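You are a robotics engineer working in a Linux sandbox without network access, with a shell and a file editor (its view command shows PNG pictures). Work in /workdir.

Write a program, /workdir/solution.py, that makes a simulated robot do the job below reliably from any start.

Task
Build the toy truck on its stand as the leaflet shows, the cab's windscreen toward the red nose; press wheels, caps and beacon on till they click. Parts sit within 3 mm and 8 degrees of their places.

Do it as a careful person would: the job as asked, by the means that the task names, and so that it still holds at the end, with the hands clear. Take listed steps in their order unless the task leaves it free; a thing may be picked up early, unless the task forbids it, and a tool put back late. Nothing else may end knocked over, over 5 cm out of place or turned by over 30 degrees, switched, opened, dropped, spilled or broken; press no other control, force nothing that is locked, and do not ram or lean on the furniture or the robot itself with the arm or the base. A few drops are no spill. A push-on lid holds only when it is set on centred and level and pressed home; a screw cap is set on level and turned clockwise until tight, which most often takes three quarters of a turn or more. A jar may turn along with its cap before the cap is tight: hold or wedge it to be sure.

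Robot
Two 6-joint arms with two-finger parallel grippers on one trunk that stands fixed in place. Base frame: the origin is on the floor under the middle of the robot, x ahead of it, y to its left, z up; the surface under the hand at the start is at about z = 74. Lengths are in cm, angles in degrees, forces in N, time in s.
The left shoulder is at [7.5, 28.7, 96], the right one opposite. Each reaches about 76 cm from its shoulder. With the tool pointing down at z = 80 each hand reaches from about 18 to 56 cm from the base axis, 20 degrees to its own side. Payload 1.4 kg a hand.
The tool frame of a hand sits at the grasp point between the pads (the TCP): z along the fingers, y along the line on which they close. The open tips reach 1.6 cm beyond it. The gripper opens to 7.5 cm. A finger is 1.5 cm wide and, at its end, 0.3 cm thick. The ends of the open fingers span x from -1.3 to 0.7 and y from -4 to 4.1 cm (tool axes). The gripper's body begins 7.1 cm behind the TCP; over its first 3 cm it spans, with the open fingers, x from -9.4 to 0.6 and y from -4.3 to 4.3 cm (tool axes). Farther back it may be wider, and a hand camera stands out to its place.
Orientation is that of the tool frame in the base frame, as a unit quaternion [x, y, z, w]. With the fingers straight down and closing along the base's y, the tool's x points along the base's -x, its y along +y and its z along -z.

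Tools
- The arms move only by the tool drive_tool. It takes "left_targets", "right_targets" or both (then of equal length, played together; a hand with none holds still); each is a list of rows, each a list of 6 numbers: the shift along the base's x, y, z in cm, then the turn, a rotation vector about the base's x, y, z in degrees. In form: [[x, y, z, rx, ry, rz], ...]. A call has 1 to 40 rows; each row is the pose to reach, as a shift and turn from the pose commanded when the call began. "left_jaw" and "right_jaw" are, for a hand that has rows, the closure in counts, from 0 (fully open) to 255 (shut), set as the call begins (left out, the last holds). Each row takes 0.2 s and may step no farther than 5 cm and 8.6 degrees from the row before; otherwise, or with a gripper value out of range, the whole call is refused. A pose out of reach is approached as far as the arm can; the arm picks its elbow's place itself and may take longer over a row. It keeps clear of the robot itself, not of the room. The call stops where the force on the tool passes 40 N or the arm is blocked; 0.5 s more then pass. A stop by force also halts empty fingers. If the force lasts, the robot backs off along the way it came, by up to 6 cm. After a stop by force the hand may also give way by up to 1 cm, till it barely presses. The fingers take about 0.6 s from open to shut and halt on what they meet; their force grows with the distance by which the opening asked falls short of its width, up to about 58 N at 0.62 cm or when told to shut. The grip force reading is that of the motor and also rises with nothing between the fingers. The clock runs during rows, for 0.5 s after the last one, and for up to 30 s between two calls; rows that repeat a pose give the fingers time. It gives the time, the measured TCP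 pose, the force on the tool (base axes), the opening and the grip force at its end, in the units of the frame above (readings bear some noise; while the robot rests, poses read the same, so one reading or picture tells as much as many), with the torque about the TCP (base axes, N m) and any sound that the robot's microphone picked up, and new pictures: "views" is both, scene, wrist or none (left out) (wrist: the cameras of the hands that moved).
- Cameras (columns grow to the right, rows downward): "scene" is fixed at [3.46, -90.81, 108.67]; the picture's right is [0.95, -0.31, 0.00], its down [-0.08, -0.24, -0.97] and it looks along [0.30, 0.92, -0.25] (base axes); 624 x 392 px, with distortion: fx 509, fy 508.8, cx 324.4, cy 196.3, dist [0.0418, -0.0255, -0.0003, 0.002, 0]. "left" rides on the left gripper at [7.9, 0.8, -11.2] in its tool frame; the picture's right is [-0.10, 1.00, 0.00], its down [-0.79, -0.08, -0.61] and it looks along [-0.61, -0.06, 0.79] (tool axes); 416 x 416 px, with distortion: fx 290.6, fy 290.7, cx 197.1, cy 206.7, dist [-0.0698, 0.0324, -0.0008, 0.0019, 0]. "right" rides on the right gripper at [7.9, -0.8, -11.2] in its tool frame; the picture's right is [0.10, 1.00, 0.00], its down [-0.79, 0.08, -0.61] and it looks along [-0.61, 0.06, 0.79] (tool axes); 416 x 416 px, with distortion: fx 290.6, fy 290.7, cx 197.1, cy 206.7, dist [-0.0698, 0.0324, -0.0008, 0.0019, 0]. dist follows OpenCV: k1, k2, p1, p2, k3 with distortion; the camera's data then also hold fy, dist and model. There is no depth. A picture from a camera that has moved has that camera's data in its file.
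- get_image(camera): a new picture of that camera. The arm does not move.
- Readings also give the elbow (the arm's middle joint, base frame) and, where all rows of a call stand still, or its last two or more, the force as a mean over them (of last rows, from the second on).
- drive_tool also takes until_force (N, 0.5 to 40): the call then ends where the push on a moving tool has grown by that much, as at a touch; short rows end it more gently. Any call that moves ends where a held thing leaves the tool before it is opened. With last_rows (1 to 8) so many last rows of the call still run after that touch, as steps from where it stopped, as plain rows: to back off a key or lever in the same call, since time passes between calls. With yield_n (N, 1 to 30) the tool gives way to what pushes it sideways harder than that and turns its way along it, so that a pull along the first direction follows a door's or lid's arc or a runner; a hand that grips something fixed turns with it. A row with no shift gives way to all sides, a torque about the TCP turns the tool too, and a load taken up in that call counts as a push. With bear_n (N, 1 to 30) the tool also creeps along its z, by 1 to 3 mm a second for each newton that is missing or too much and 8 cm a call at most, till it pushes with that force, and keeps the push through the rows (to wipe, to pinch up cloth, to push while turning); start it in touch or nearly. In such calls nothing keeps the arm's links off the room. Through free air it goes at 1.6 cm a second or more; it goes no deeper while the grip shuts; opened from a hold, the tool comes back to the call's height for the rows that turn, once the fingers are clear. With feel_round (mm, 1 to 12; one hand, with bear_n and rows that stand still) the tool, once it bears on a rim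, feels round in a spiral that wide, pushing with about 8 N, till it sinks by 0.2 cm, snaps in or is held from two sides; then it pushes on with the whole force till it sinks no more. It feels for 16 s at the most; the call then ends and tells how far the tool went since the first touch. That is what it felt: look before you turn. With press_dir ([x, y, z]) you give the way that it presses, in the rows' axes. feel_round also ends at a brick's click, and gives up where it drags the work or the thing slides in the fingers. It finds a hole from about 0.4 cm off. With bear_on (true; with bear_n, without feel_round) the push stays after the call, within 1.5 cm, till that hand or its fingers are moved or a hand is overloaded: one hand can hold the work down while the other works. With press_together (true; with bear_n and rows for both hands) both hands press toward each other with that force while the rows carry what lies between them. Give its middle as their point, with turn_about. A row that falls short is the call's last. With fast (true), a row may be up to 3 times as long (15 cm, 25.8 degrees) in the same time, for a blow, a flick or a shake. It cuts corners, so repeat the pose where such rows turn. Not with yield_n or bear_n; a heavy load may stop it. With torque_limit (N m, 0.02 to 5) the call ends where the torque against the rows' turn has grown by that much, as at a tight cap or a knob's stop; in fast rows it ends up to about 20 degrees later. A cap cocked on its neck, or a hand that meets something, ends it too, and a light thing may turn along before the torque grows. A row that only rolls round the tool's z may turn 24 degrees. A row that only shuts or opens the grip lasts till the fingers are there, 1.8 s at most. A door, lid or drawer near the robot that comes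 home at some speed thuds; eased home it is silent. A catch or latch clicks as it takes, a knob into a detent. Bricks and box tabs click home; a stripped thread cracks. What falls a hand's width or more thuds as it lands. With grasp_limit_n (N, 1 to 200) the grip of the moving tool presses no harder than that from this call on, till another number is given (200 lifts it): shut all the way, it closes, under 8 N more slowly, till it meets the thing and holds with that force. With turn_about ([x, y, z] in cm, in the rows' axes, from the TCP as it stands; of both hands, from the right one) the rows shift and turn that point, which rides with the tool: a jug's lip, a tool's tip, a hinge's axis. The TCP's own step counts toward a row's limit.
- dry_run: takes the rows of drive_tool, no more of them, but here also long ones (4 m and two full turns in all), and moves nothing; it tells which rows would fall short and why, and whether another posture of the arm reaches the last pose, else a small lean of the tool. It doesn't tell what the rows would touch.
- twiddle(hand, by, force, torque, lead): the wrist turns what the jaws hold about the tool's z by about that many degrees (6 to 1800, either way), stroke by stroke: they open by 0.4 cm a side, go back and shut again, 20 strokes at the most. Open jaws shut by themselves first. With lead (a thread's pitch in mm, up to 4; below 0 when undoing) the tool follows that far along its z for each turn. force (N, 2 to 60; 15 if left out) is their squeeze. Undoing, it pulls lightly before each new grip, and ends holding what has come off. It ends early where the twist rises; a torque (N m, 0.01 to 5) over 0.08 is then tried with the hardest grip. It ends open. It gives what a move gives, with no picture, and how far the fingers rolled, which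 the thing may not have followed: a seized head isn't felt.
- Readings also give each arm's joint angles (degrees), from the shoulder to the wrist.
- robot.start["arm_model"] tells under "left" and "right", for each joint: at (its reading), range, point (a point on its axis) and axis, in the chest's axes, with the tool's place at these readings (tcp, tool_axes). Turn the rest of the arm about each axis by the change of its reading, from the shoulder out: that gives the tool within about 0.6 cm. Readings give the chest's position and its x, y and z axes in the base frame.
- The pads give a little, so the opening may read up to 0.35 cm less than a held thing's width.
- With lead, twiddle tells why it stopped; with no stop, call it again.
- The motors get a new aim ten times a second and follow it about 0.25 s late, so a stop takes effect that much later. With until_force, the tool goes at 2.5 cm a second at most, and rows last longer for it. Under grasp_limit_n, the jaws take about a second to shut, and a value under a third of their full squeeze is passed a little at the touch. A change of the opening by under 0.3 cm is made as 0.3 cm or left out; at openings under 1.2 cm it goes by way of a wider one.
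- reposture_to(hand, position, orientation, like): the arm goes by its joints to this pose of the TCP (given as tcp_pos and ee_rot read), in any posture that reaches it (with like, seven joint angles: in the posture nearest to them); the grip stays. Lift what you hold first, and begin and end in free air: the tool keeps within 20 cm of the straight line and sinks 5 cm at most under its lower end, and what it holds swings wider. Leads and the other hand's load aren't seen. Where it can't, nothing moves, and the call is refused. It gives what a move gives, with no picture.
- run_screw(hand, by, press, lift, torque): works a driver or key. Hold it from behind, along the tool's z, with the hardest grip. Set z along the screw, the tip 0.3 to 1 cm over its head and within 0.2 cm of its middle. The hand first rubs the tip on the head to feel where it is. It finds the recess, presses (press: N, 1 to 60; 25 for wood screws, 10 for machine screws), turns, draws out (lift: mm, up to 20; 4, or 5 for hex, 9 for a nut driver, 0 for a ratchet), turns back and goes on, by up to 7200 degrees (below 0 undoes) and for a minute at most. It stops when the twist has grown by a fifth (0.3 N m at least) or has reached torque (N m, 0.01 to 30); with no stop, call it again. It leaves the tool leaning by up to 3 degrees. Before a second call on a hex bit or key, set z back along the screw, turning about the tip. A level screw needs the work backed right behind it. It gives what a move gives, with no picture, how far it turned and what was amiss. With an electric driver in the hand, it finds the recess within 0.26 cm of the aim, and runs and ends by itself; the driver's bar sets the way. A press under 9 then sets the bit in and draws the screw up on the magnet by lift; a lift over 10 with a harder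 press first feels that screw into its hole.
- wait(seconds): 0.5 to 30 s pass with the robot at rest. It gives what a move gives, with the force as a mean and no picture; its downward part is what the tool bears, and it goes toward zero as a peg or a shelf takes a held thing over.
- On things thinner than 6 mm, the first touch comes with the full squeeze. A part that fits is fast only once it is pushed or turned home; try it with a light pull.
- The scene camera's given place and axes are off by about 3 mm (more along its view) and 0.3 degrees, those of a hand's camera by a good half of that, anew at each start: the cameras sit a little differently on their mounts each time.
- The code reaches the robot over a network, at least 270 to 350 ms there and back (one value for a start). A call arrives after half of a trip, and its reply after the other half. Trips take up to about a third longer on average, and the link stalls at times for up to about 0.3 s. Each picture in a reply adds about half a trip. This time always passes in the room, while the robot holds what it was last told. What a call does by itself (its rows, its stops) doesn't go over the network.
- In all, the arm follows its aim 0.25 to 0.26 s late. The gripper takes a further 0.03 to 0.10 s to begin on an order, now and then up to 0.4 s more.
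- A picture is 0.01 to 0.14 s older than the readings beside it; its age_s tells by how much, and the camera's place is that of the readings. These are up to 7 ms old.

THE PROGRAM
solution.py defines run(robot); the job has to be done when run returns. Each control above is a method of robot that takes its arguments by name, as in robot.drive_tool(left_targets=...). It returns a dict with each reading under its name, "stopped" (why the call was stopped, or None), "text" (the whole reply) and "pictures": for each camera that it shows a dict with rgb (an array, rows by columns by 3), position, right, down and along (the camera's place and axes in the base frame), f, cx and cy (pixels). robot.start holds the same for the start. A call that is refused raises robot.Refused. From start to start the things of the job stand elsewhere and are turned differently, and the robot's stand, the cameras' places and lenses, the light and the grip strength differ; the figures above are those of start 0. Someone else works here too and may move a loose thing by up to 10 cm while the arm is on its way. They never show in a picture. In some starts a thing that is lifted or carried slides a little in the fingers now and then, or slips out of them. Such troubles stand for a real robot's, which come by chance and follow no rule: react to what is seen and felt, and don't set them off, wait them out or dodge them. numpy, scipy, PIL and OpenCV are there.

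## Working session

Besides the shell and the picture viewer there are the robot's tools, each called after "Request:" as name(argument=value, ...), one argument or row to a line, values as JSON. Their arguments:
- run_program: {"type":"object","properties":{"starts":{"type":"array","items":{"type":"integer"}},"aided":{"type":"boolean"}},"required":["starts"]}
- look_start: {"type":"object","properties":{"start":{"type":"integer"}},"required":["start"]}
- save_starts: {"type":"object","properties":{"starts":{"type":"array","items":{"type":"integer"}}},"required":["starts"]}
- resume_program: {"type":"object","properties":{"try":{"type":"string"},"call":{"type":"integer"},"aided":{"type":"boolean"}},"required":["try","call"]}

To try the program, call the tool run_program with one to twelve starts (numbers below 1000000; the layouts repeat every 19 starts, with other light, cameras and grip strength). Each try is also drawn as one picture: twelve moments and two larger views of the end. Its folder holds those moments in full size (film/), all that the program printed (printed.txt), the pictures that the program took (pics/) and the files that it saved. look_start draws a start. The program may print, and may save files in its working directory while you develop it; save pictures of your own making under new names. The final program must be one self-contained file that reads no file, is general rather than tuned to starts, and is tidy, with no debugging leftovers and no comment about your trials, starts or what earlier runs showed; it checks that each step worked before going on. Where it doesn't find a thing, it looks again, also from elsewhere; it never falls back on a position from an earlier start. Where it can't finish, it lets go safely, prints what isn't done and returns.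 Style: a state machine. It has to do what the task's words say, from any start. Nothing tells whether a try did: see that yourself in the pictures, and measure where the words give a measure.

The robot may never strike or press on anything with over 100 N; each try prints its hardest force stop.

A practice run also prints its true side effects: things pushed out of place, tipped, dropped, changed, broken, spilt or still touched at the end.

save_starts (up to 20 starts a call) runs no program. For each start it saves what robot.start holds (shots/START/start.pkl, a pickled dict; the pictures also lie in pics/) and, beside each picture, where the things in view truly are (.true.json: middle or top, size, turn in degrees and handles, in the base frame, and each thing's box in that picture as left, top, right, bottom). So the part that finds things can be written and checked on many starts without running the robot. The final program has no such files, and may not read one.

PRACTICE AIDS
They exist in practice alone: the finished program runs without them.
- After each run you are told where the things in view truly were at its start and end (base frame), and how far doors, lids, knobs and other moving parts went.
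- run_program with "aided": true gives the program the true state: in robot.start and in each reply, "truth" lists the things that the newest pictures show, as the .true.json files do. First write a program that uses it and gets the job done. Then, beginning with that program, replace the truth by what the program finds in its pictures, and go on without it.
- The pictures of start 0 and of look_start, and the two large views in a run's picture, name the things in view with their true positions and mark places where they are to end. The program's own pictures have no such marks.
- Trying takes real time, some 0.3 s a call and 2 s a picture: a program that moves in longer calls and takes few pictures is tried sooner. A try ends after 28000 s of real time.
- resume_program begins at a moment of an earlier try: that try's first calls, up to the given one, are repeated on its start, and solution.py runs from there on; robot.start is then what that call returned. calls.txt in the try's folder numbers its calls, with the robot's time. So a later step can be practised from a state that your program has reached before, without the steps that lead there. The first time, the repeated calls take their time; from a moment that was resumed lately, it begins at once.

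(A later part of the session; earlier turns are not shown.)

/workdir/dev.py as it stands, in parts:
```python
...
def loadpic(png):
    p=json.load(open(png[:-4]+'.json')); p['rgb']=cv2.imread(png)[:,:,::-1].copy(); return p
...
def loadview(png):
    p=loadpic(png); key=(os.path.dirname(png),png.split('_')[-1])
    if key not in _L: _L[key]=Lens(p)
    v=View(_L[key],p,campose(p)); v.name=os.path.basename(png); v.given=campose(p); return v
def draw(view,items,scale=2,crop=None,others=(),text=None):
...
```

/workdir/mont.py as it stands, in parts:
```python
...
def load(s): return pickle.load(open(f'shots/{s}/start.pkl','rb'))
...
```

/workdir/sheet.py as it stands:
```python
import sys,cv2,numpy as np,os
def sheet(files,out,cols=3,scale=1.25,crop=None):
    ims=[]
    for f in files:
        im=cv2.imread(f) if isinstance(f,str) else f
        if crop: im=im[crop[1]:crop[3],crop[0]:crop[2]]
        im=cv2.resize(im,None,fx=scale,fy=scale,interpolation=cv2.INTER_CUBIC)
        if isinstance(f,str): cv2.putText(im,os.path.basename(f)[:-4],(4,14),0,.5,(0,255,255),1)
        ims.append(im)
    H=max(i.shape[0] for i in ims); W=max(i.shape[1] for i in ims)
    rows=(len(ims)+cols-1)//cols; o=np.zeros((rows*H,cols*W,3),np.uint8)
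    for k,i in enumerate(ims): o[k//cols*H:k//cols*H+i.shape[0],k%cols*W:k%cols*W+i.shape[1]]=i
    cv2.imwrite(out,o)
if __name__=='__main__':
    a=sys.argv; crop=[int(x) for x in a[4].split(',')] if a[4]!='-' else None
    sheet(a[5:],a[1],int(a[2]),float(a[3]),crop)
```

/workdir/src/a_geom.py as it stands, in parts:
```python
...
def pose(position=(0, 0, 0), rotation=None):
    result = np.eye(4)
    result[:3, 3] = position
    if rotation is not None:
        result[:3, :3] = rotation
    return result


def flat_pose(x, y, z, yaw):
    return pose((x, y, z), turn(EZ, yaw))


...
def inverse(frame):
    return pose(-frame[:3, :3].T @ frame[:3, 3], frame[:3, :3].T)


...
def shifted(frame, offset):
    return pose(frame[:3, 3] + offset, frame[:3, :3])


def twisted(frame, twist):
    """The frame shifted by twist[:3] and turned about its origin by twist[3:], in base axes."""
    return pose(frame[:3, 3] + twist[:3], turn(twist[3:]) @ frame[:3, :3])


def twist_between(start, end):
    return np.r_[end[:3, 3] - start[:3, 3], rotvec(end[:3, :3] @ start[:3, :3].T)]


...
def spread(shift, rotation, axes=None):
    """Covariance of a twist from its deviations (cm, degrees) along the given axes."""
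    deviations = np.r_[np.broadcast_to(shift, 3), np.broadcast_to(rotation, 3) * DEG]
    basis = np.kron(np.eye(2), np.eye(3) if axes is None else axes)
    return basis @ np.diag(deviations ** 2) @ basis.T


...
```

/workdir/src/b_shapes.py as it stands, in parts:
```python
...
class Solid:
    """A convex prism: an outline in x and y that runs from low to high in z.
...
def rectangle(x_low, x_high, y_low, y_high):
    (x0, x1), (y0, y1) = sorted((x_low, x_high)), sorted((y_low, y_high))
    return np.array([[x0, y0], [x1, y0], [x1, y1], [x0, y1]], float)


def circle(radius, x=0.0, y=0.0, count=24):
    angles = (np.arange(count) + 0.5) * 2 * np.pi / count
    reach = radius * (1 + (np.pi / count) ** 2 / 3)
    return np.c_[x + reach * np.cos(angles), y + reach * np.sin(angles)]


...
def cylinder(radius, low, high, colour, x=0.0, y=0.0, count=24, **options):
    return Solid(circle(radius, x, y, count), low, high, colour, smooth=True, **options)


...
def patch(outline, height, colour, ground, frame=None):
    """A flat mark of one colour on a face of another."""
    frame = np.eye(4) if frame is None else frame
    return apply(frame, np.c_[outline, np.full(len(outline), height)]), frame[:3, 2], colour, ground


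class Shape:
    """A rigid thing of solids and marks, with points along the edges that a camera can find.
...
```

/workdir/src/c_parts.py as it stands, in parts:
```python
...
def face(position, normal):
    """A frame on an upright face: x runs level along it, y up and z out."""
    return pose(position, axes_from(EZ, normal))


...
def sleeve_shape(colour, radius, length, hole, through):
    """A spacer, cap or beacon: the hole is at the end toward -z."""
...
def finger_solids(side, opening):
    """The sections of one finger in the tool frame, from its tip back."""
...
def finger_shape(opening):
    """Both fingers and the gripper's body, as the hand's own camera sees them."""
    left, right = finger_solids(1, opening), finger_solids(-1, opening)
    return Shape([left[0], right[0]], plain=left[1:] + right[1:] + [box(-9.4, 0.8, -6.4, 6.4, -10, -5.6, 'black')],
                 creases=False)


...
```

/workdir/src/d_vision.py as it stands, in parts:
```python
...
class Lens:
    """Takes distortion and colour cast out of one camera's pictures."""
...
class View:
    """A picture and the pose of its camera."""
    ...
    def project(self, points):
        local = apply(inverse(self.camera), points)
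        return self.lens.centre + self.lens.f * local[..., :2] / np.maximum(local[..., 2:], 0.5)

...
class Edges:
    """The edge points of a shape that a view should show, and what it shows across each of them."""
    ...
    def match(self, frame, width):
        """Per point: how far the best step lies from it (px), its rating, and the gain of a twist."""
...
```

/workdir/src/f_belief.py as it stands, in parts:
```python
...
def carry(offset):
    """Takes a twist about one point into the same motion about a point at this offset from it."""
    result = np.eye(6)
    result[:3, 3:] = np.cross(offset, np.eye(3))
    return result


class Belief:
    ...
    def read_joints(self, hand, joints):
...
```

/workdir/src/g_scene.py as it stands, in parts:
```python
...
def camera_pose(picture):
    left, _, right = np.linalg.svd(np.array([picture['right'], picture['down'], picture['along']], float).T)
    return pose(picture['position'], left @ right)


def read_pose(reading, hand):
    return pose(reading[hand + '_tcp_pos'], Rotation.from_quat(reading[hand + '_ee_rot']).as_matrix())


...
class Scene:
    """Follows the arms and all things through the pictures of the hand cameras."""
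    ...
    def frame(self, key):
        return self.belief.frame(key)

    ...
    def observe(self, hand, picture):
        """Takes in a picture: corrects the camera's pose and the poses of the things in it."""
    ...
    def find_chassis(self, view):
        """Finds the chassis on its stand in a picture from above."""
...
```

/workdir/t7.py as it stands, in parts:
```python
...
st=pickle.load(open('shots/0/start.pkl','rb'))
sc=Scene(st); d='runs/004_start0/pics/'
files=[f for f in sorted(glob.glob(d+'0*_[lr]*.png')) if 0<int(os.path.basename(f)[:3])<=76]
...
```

View /workdir/v/a.png

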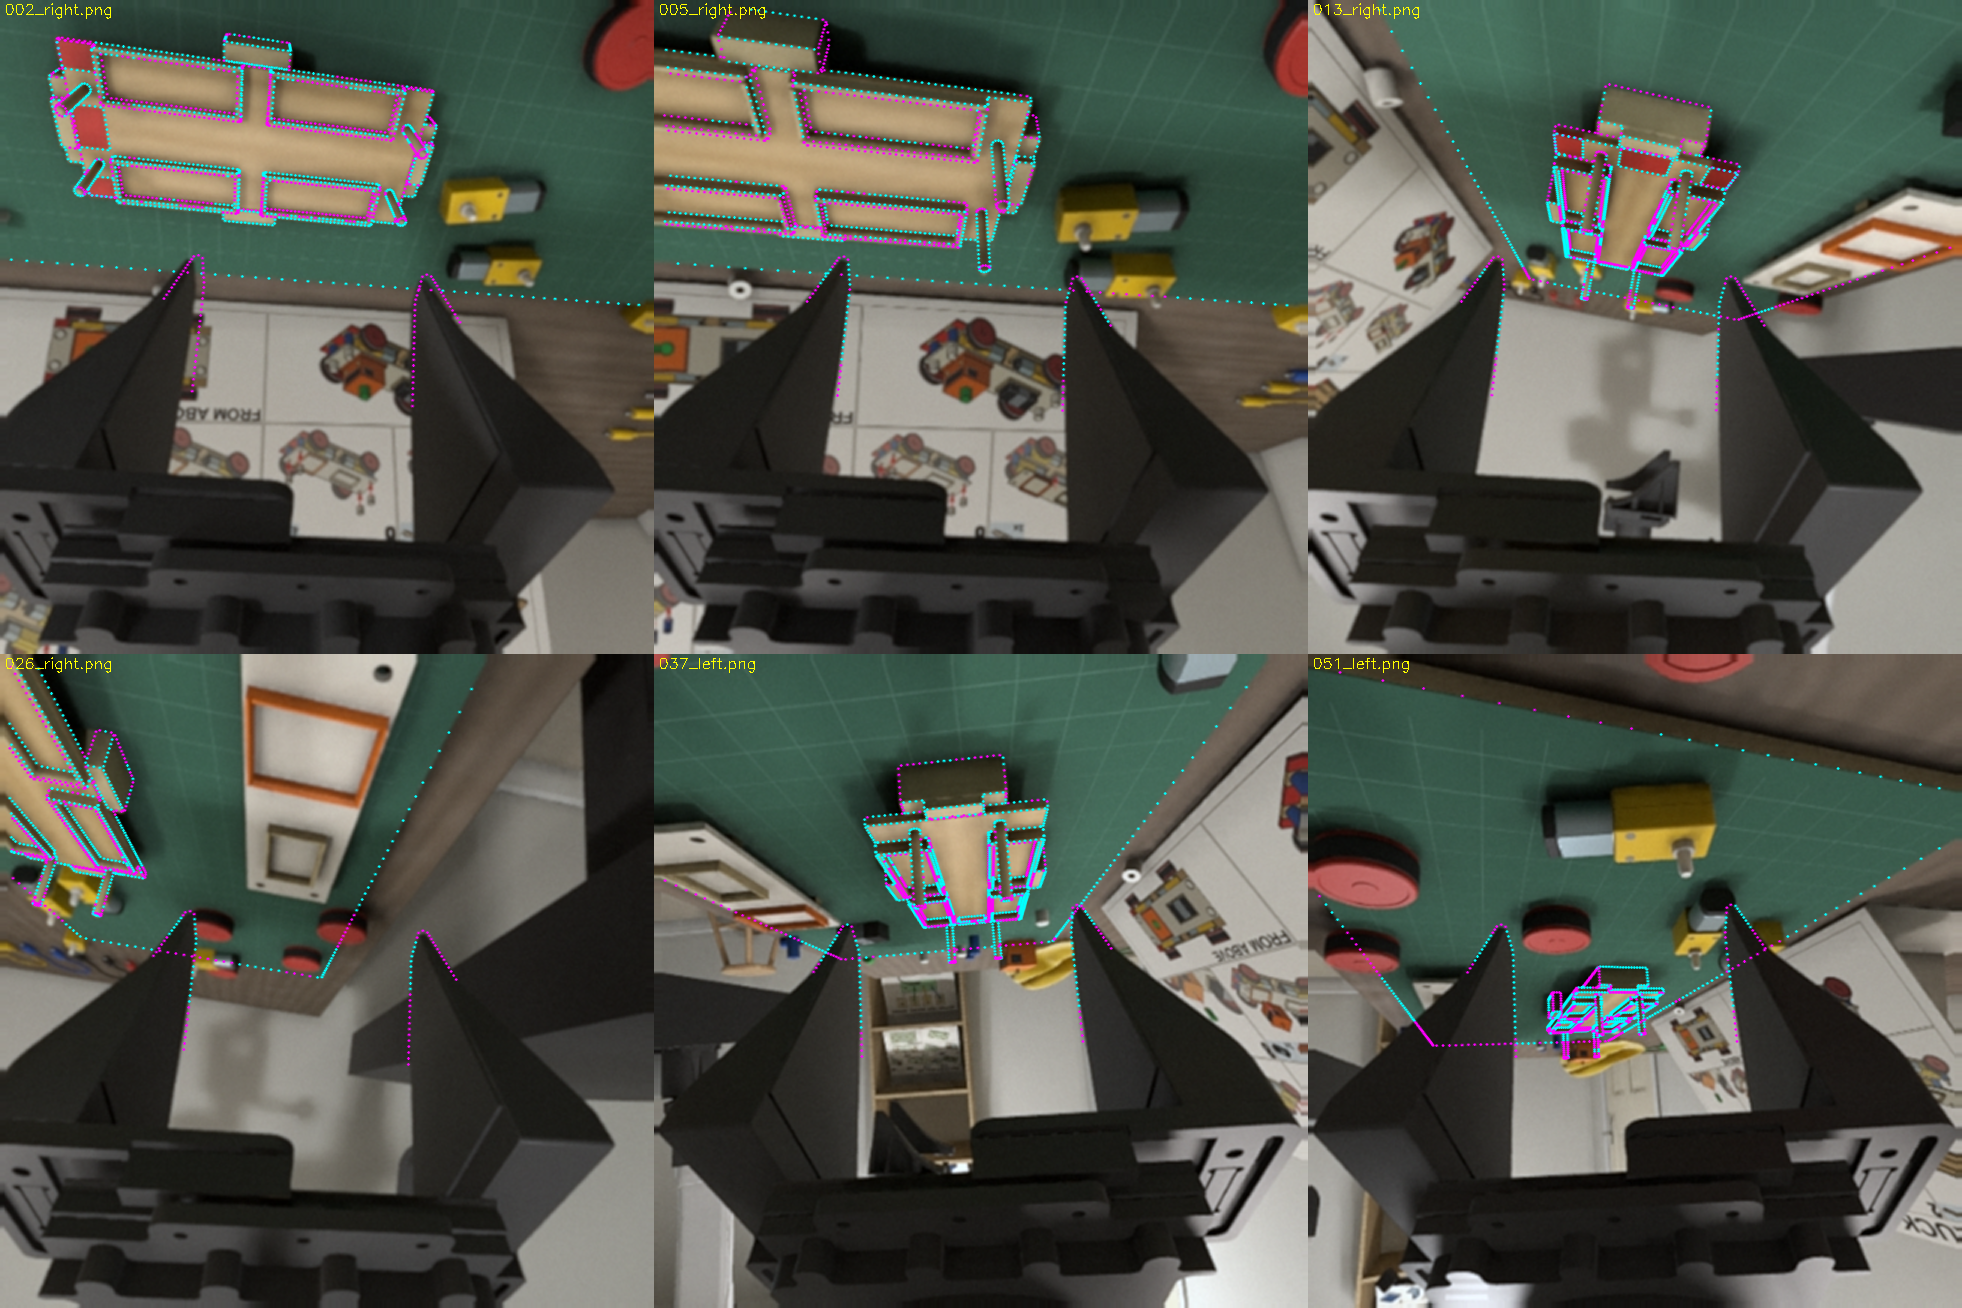

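```bash
cd /workdir; cat > ba.py <<'E'
from dev import *
from scipy.spatial import cKDTree
def adjust(make,p,free,items,widths=(3,3,2,2,1.5,1.5,1,1,.8,.8),prior=0.15):
    """items: [view, guess, cov, others]; returns p, frames"""
    p=dict(p); p0=dict(p); fr=[Fit(make(p),g,c,[v],o,(8,5,3,2)).frame for v,g,c,o in items]; n=len(free)
    for width in widths:
        W=make(p); dW=[]
        for k in free:
            for eps in (1e-5,-1e-5):
                q=dict(p); q[k]+=eps; W2=make(q)
                if len(W2.points)==len(W.points): dW.append((W2.points-W.points)/eps); break
            else: dW.append(0*W.points)
        dW=np.stack(dW,-1); A=np.zeros((n+6*len(items),)*2); b=np.zeros(len(A)); A[:n,:n]=np.eye(n)/prior**2; b[:n]=[(p0[k]-p[k])/prior**2 for k in free]; tr=cKDTree(W.points); Q=[]
        for i,(v,g,c,o) in enumerate(items):
            ii=np.r_[np.arange(n),n+6*i+np.arange(6)]; P=np.linalg.inv(c); A[np.ix_(ii[n:],ii[n:])]+=P; b[ii[n:]]+=P@twist_between(fr[i],g)
            e=Edges(v,W,fr[i],2*width+1.5,o)
            if not len(e.points): Q.append(0); continue
            gap,r,J=e.match(fr[i],width); idx=tr.query(e.points)[1]
            F=np.c_[np.einsum('ni,nik->nk',J[:,:3]@fr[i][:3,:3],dW[idx]),J]; w=r*e.weights*2
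            A[np.ix_(ii,ii)]+=F.T@(F*w[:,None]); b[ii]+=F.T@(w*gap); Q.append((r*e.telling).sum()/e.telling.sum())
        x=np.linalg.solve(A,b)
        for k,dx in zip(free,x): p[k]+=dx
        fr=[twisted(f,x[n+6*i:n+6*i+6]) for i,f in enumerate(fr)]
    sd=np.sqrt(np.diag(np.linalg.inv(A)))[:n]
    print(' '.join('%s=%.3f(%.3f)'%(k,p[k],s) for k,s in zip(free,sd))); print('Q',np.round(Q,2).tolist())
    return p,fr
E
cat > t8.py <<'E'
from ba import *
items=[]
for s in range(19):
    st=pickle.load(open(f'shots/{s}/start.pkl','rb'))
    for h in SIDES:
        pic=st['pictures'][h]; v=View(Lens(pic),pic,camera_pose(pic)); v.name=f'{s}{h}'
        T=read_pose(st,h); v.camera=inverse(T)@v.camera
        c=spread([.15,.15,.25],.2,v.camera[:3,:3]); k=carry(-v.camera[:3,3]); items.append([v,np.eye(4),k@c@k.T,()])
def make(p):
    import dev
    dev.FINGER_OUTLINES[0]=([(p['x0'],p['z0']),(p['x1'],p['z0']),(p['x2'],-1.2),(p['x3'],-1.2)],p['t0'],p['t1'])
    l,r=finger_solids(1,p['w']),finger_solids(-1,p['w'])
    return Shape([l[0],r[0]],plain=l[1:]+r[1:],creases=False)
p,fr=adjust(make,dict(x0=.55,z0=1.6,x1=-.6,x2=-3.15,x3=.6,t0=.25,t1=.55,w=7.5),['x0','x1','x2','t0','t1'],items)
D=np.array([twist_between(inverse(f)@it[0].camera,it[0].camera) for f,it in zip(fr,items)]); print(D[::2].mean(0),D[1::2].mean(0),D.std(0))
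sheet([draw(items[i][0],[(make(p),fr[i])],3,(100,150,330,290)) for i in (0,1,4,9,20,31)],'v/a.png',3,1)
E
python3 t8.py
```

```text
x0=0.562(0.018) x1=-0.626(0.022) x2=-2.767(0.021) t0=0.272(0.006) t1=0.742(0.015)
Q [0.72, 0.74, 0.82, 0.82, 0.77, 0.73, 0.82, 0.8, 0.66, 0.79, 0.74, 0.83, 0.84, 0.86, 0.59, 0.79, 0.73, 0.88, 0.79, 0.88, 0.81, 0.75, 0.62, 0.82, 0.8, 0.84, 0.81, 0.82, 0.76, 0.77, 0.75, 0.67, 0.81, 0.87, 0.69, 0.79, 0.62, 0.83]
[ 0.048 -0.005 -0.074  0.002 -0.    -0.001] [ 0.075 -0.009 -0.2    0.001 -0.    -0.   ] [0.127 0.1   0.186 0.001 0.001 0.001]
```

View /workdir/v/a.png

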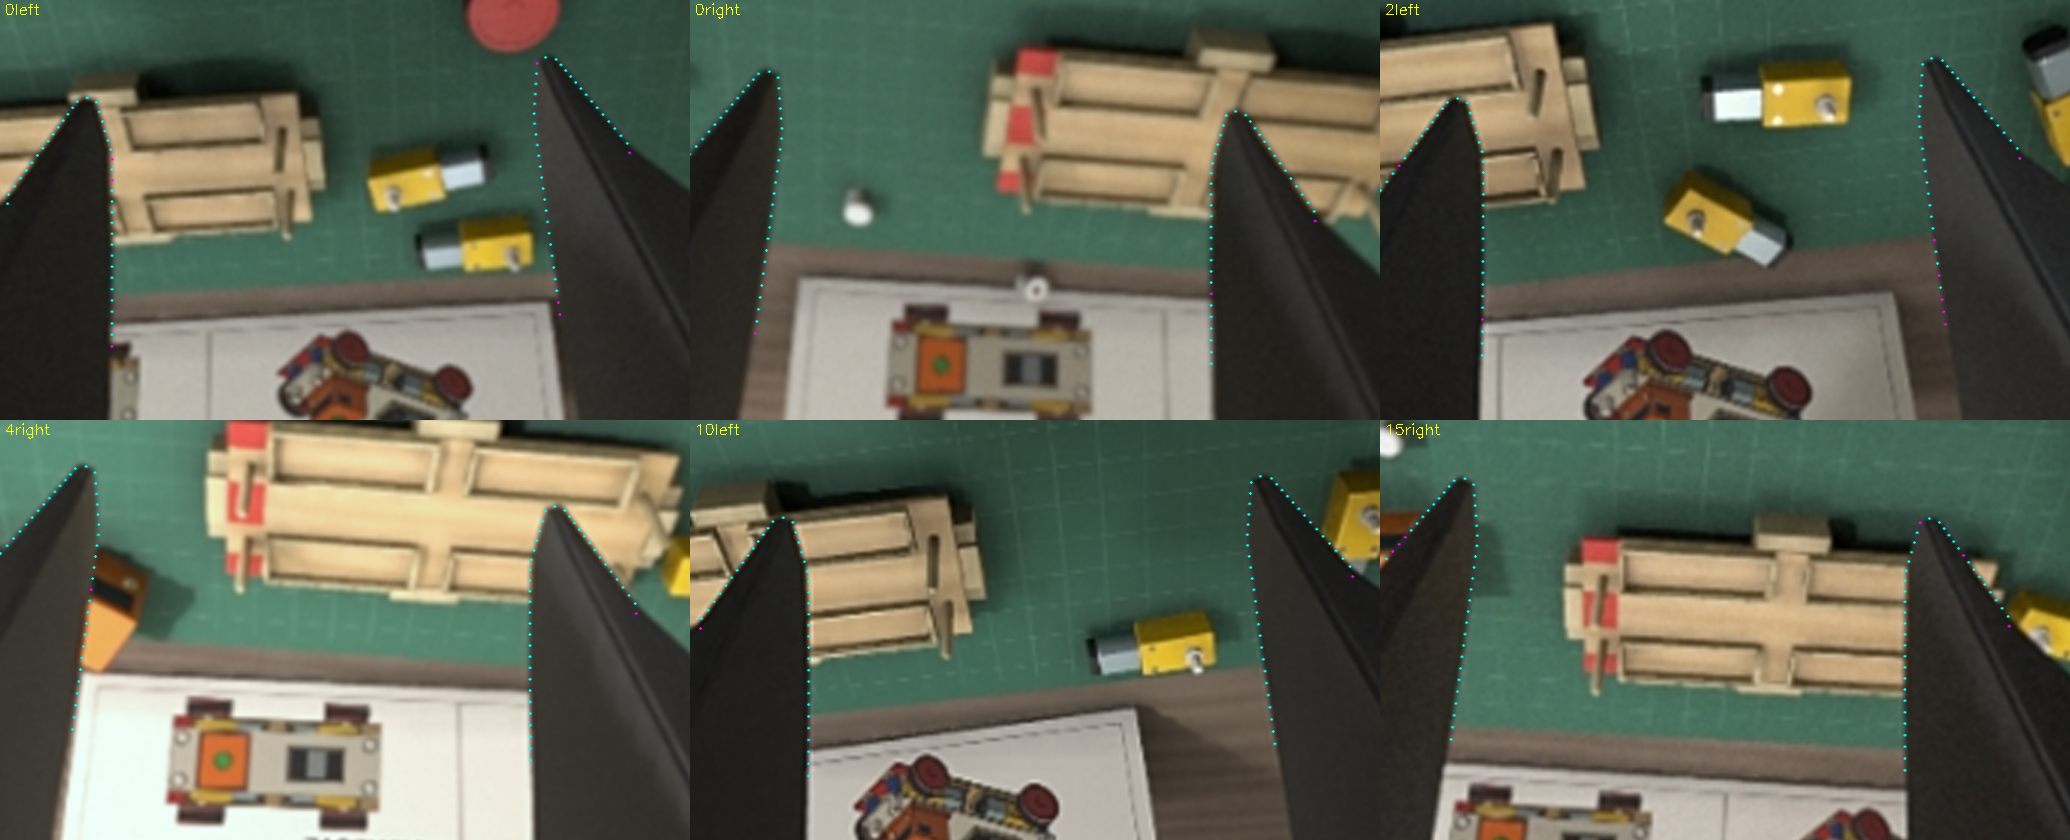

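```bash
cd /workdir; sed -i "s/dict(x0=.55,z0=1.6,x1=-.6,x2=-3.15,x3=.6,t0=.25,t1=.55,w=7.5),\['x0','x1','x2','t0','t1'\]/dict(x0=.56,z0=1.6,x1=-.62,x2=-2.77,x3=.6,t0=.27,t1=.74,w=7.55),['x0','x1','x2','t0','t1','w','z0']/" t8.py; python3 t8.py
cat > t9.py <<'E'
from ba import *
st=pickle.load(open('shots/0/start.pkl','rb'))
sc=Scene(st); d='runs/004_start0/pics/'
files=[f for f in sorted(glob.glob(d+'0*_[lr]*.png')) if 0<int(os.path.basename(f)[:3])<=76]
V={}
for f in [d+'022_right.png']+files[::-1][28:]+files:
    h='left' if 'left' in f else 'right'
    o='left' if h=='right' else 'right'; sc.belief.read_joints(o,np.array([-30,10,90,80,90,0])*DEG)
    v=sc.observe(h,loadpic(f)); v.name=os.path.basename(f); V[v.name[:3]]=v
    if sc.chassis is None: print('found',sc.find_chassis(v))
off=sc.frame(sc.chassis)[:3,3]-[43,-3.5,77.1]
pickle.dump(({k:(v.name,v.camera) for k,v in V.items()},off),open('cams0.pkl','wb'))
E
python3 t9.py
cat > t10.py <<'E'
from ba import *
cams,off=pickle.load(open('cams0.pkl','rb')); d='runs/004_start0/pics/'
def view(k):
    v=loadview(d+cams[k][0]); v.camera=shifted(cams[k][1],-off); sd=1 if 'left' in v.name else -1
    R=np.array([[-.1*sd,1,0],[-.79,-.08*sd,-.61],[-.61,-.06*sd,.79]]).T;u,_,vv=np.linalg.svd(R)
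    v.o=[(finger_shape(7.3),v.camera@inverse(pose((7.9,.78*sd,-11.3),u@vv)))]; return v
def items(keys,fr,c=None): return [[v,fr,c if c is not None else spread([.3,.3,.12],[.4,.4,2]),v.o] for v in map(view,keys.split())]
ims=[]
def show(make,p,fr,its,n=4):
    for it,f in list(zip(its,fr))[:n]:
        c=it[0].project(f[:3,3]); r=max(30,1.15*290*make(p).radius/np.linalg.norm(f[:3,3]-it[0].camera[:3,3]))
        im=draw(it[0],[(make(p),f)],500/(2*r),(c[0]-r,c[1]-r,c[0]+r,c[1]+r),it[3]); ims.append(cv2.resize(im,(500,500)))
def motor(p):
    p=type('o',(),p)
    can = circle(p.cr, count=28); can[:, 1] = can[:, 1].clip(-p.cf, p.cf); can = can[np.sort(ConvexHull(can).vertices)]
    return Shape([box(p.g0, 3.15, -p.w, p.w, -0.95, p.t, 'yellow'),Solid(can, p.e, p.g0, 'grey', smooth=True, frame=ALONG_X),Solid(can, p.e0, p.e, 'black', smooth=True, frame=ALONG_X),
              cylinder(p.kr, p.t, p.kh, 'any', p.ax, count=12),cylinder(p.ar, p.kh, p.ah, 'any', p.ax, count=12)],step=.15)
its=items('047 048 049 051',flat_pose(36.8,27,76.05,17*DEG))+items('030 034 002 005',flat_pose(45,12.2,76.05,-80*DEG))
P=dict(cr=1.,cf=.8,g0=-.55,w=1.1,t=.95,e=-2.75,e0=-3.15,kr=.4,kh=1.25,ax=2.1,ar=.25,ah=2.25); p,fr=adjust(motor,P,list(P),its); show(motor,p,fr,its)
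def wheel(p):
    p=type('o',(),p); return Shape([cylinder(p.R, -p.h, p.h2, 'black', count=48), cylinder(p.r, -0.8, p.H, 'red', count=48)])
its=items('052 054 055 057',flat_pose(35.8,16,75.9,0)); P=dict(R=2.1,h=.55,h2=.55,r=2.,H=.8); p,fr=adjust(wheel,P,list(P),its); show(wheel,p,fr,its,4)
def cab(p):
    p=type('o',(),p)
    marks = [patch(rectangle(-p.ww, p.ww, p.w0, p.w1), 0, 'any', 'orange', face((p.L, 0, 0), EX))]
    for side in (1, -1): marks.append(patch(rectangle(-side * p.s0, -side * p.s1, p.s2, p.s3), 0, 'any', 'orange',face((0, side * p.W, 0), side * EY)))
    return Shape([box(-p.L, p.L, -p.W, p.W, -1.7, p.H, 'orange'), cylinder(p.r, p.H, p.ph, 'any', p.px, count=12)], marks)
its=items('060 061 063',flat_pose(48.2,-35.5,76.8,166*DEG)); P=dict(ww=1.9,w0=.1,w1=1.4,L=2.,W=2.3,H=1.7,s0=.2,s1=1.7,s2=.1,s3=1.4,r=.24,ph=2.7,px=0.); p,fr=adjust(cab,P,list(P),its); show(cab,p,fr,its)
def bat(p):
    p=type('o',(),p); return Shape([box(-p.L, p.L, -p.W, p.W, -0.85, p.H, 'black')], [patch(rectangle(-p.l, p.l, -p.W, p.W), p.H, 'grey', 'black')])
its=items('064 065 067',flat_pose(31.9,-18.9,75.95,12*DEG)); P=dict(L=2.3,W=1.3,H=.85,l=.8); p,fr=adjust(bat,P,list(P),its); show(bat,p,fr,its,2)
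def sp(p): return sleeve_shape('blue',p['r'],p['l'],p['h'],True)
its=items('068 069 071',flat_pose(42.7,-28.6,76.25,0)); P=dict(r=.65,l=2.3,h=.29); p,fr=adjust(sp,P,list(P),its); show(sp,p,fr,its)
sheet(ims,'v/a.png',4,1)
E
python3 t10.py
```

```text
x0=0.564(0.026) x1=-0.644(0.032) x2=-2.781(0.065) t0=0.273(0.006) t1=0.746(0.016) w=7.574(0.035) z0=1.603(0.052)
Q [0.71, 0.74, 0.83, 0.82, 0.78, 0.73, 0.82, 0.8, 0.65, 0.79, 0.74, 0.83, 0.84, 0.86, 0.59, 0.79, 0.73, 0.88, 0.79, 0.88, 0.81, 0.75, 0.61, 0.82, 0.8, 0.83, 0.82, 0.82, 0.76, 0.78, 0.75, 0.67, 0.81, 0.88, 0.69, 0.79, 0.62, 0.83]
[-0.026 -0.013  0.044  0.002 -0.    -0.001] [ 0.002 -0.002 -0.081  0.001 -0.    -0.   ] [0.128 0.101 0.187 0.001 0.001 0.001]
found True
cr=0.994(0.006) cf=0.687(0.013) g0=-0.508(0.012) w=1.082(0.005) t=0.860(0.010) e=-2.750(0.150) e0=-3.119(0.020) kr=0.431(0.005) kh=1.251(0.015) ax=2.079(0.008) ar=0.253(0.006) ah=2.168(0.019)
Q [0.56, 0.58, 0.66, 0.66, 0.66, 0.0, 0.06, 0.59]
R=2.084(0.013) h=0.503(0.022) h2=0.525(0.140) r=2.032(0.010) H=0.742(0.019)
Q [0.43, 0.51, 0.42, 0.54]
ww=1.883(0.016) w0=0.148(0.046) w1=1.653(0.045) L=2.001(0.008) W=2.308(0.010) H=1.782(0.020) s0=0.101(0.013) s1=1.583(0.015) s2=0.242(0.023) s3=1.413(0.025) r=0.238(0.009) ph=2.457(0.039) px=-0.007(0.011)
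Q [0.73, 0.86, 0.9]
L=2.264(0.013) W=1.285(0.008) H=0.722(0.020) l=0.718(0.006)
Q [0.44, 0.5, 0.43]
r=0.638(0.005) l=2.242(0.025) h=0.260(0.008)
Q [0.74, 0.77, 0.87]
```

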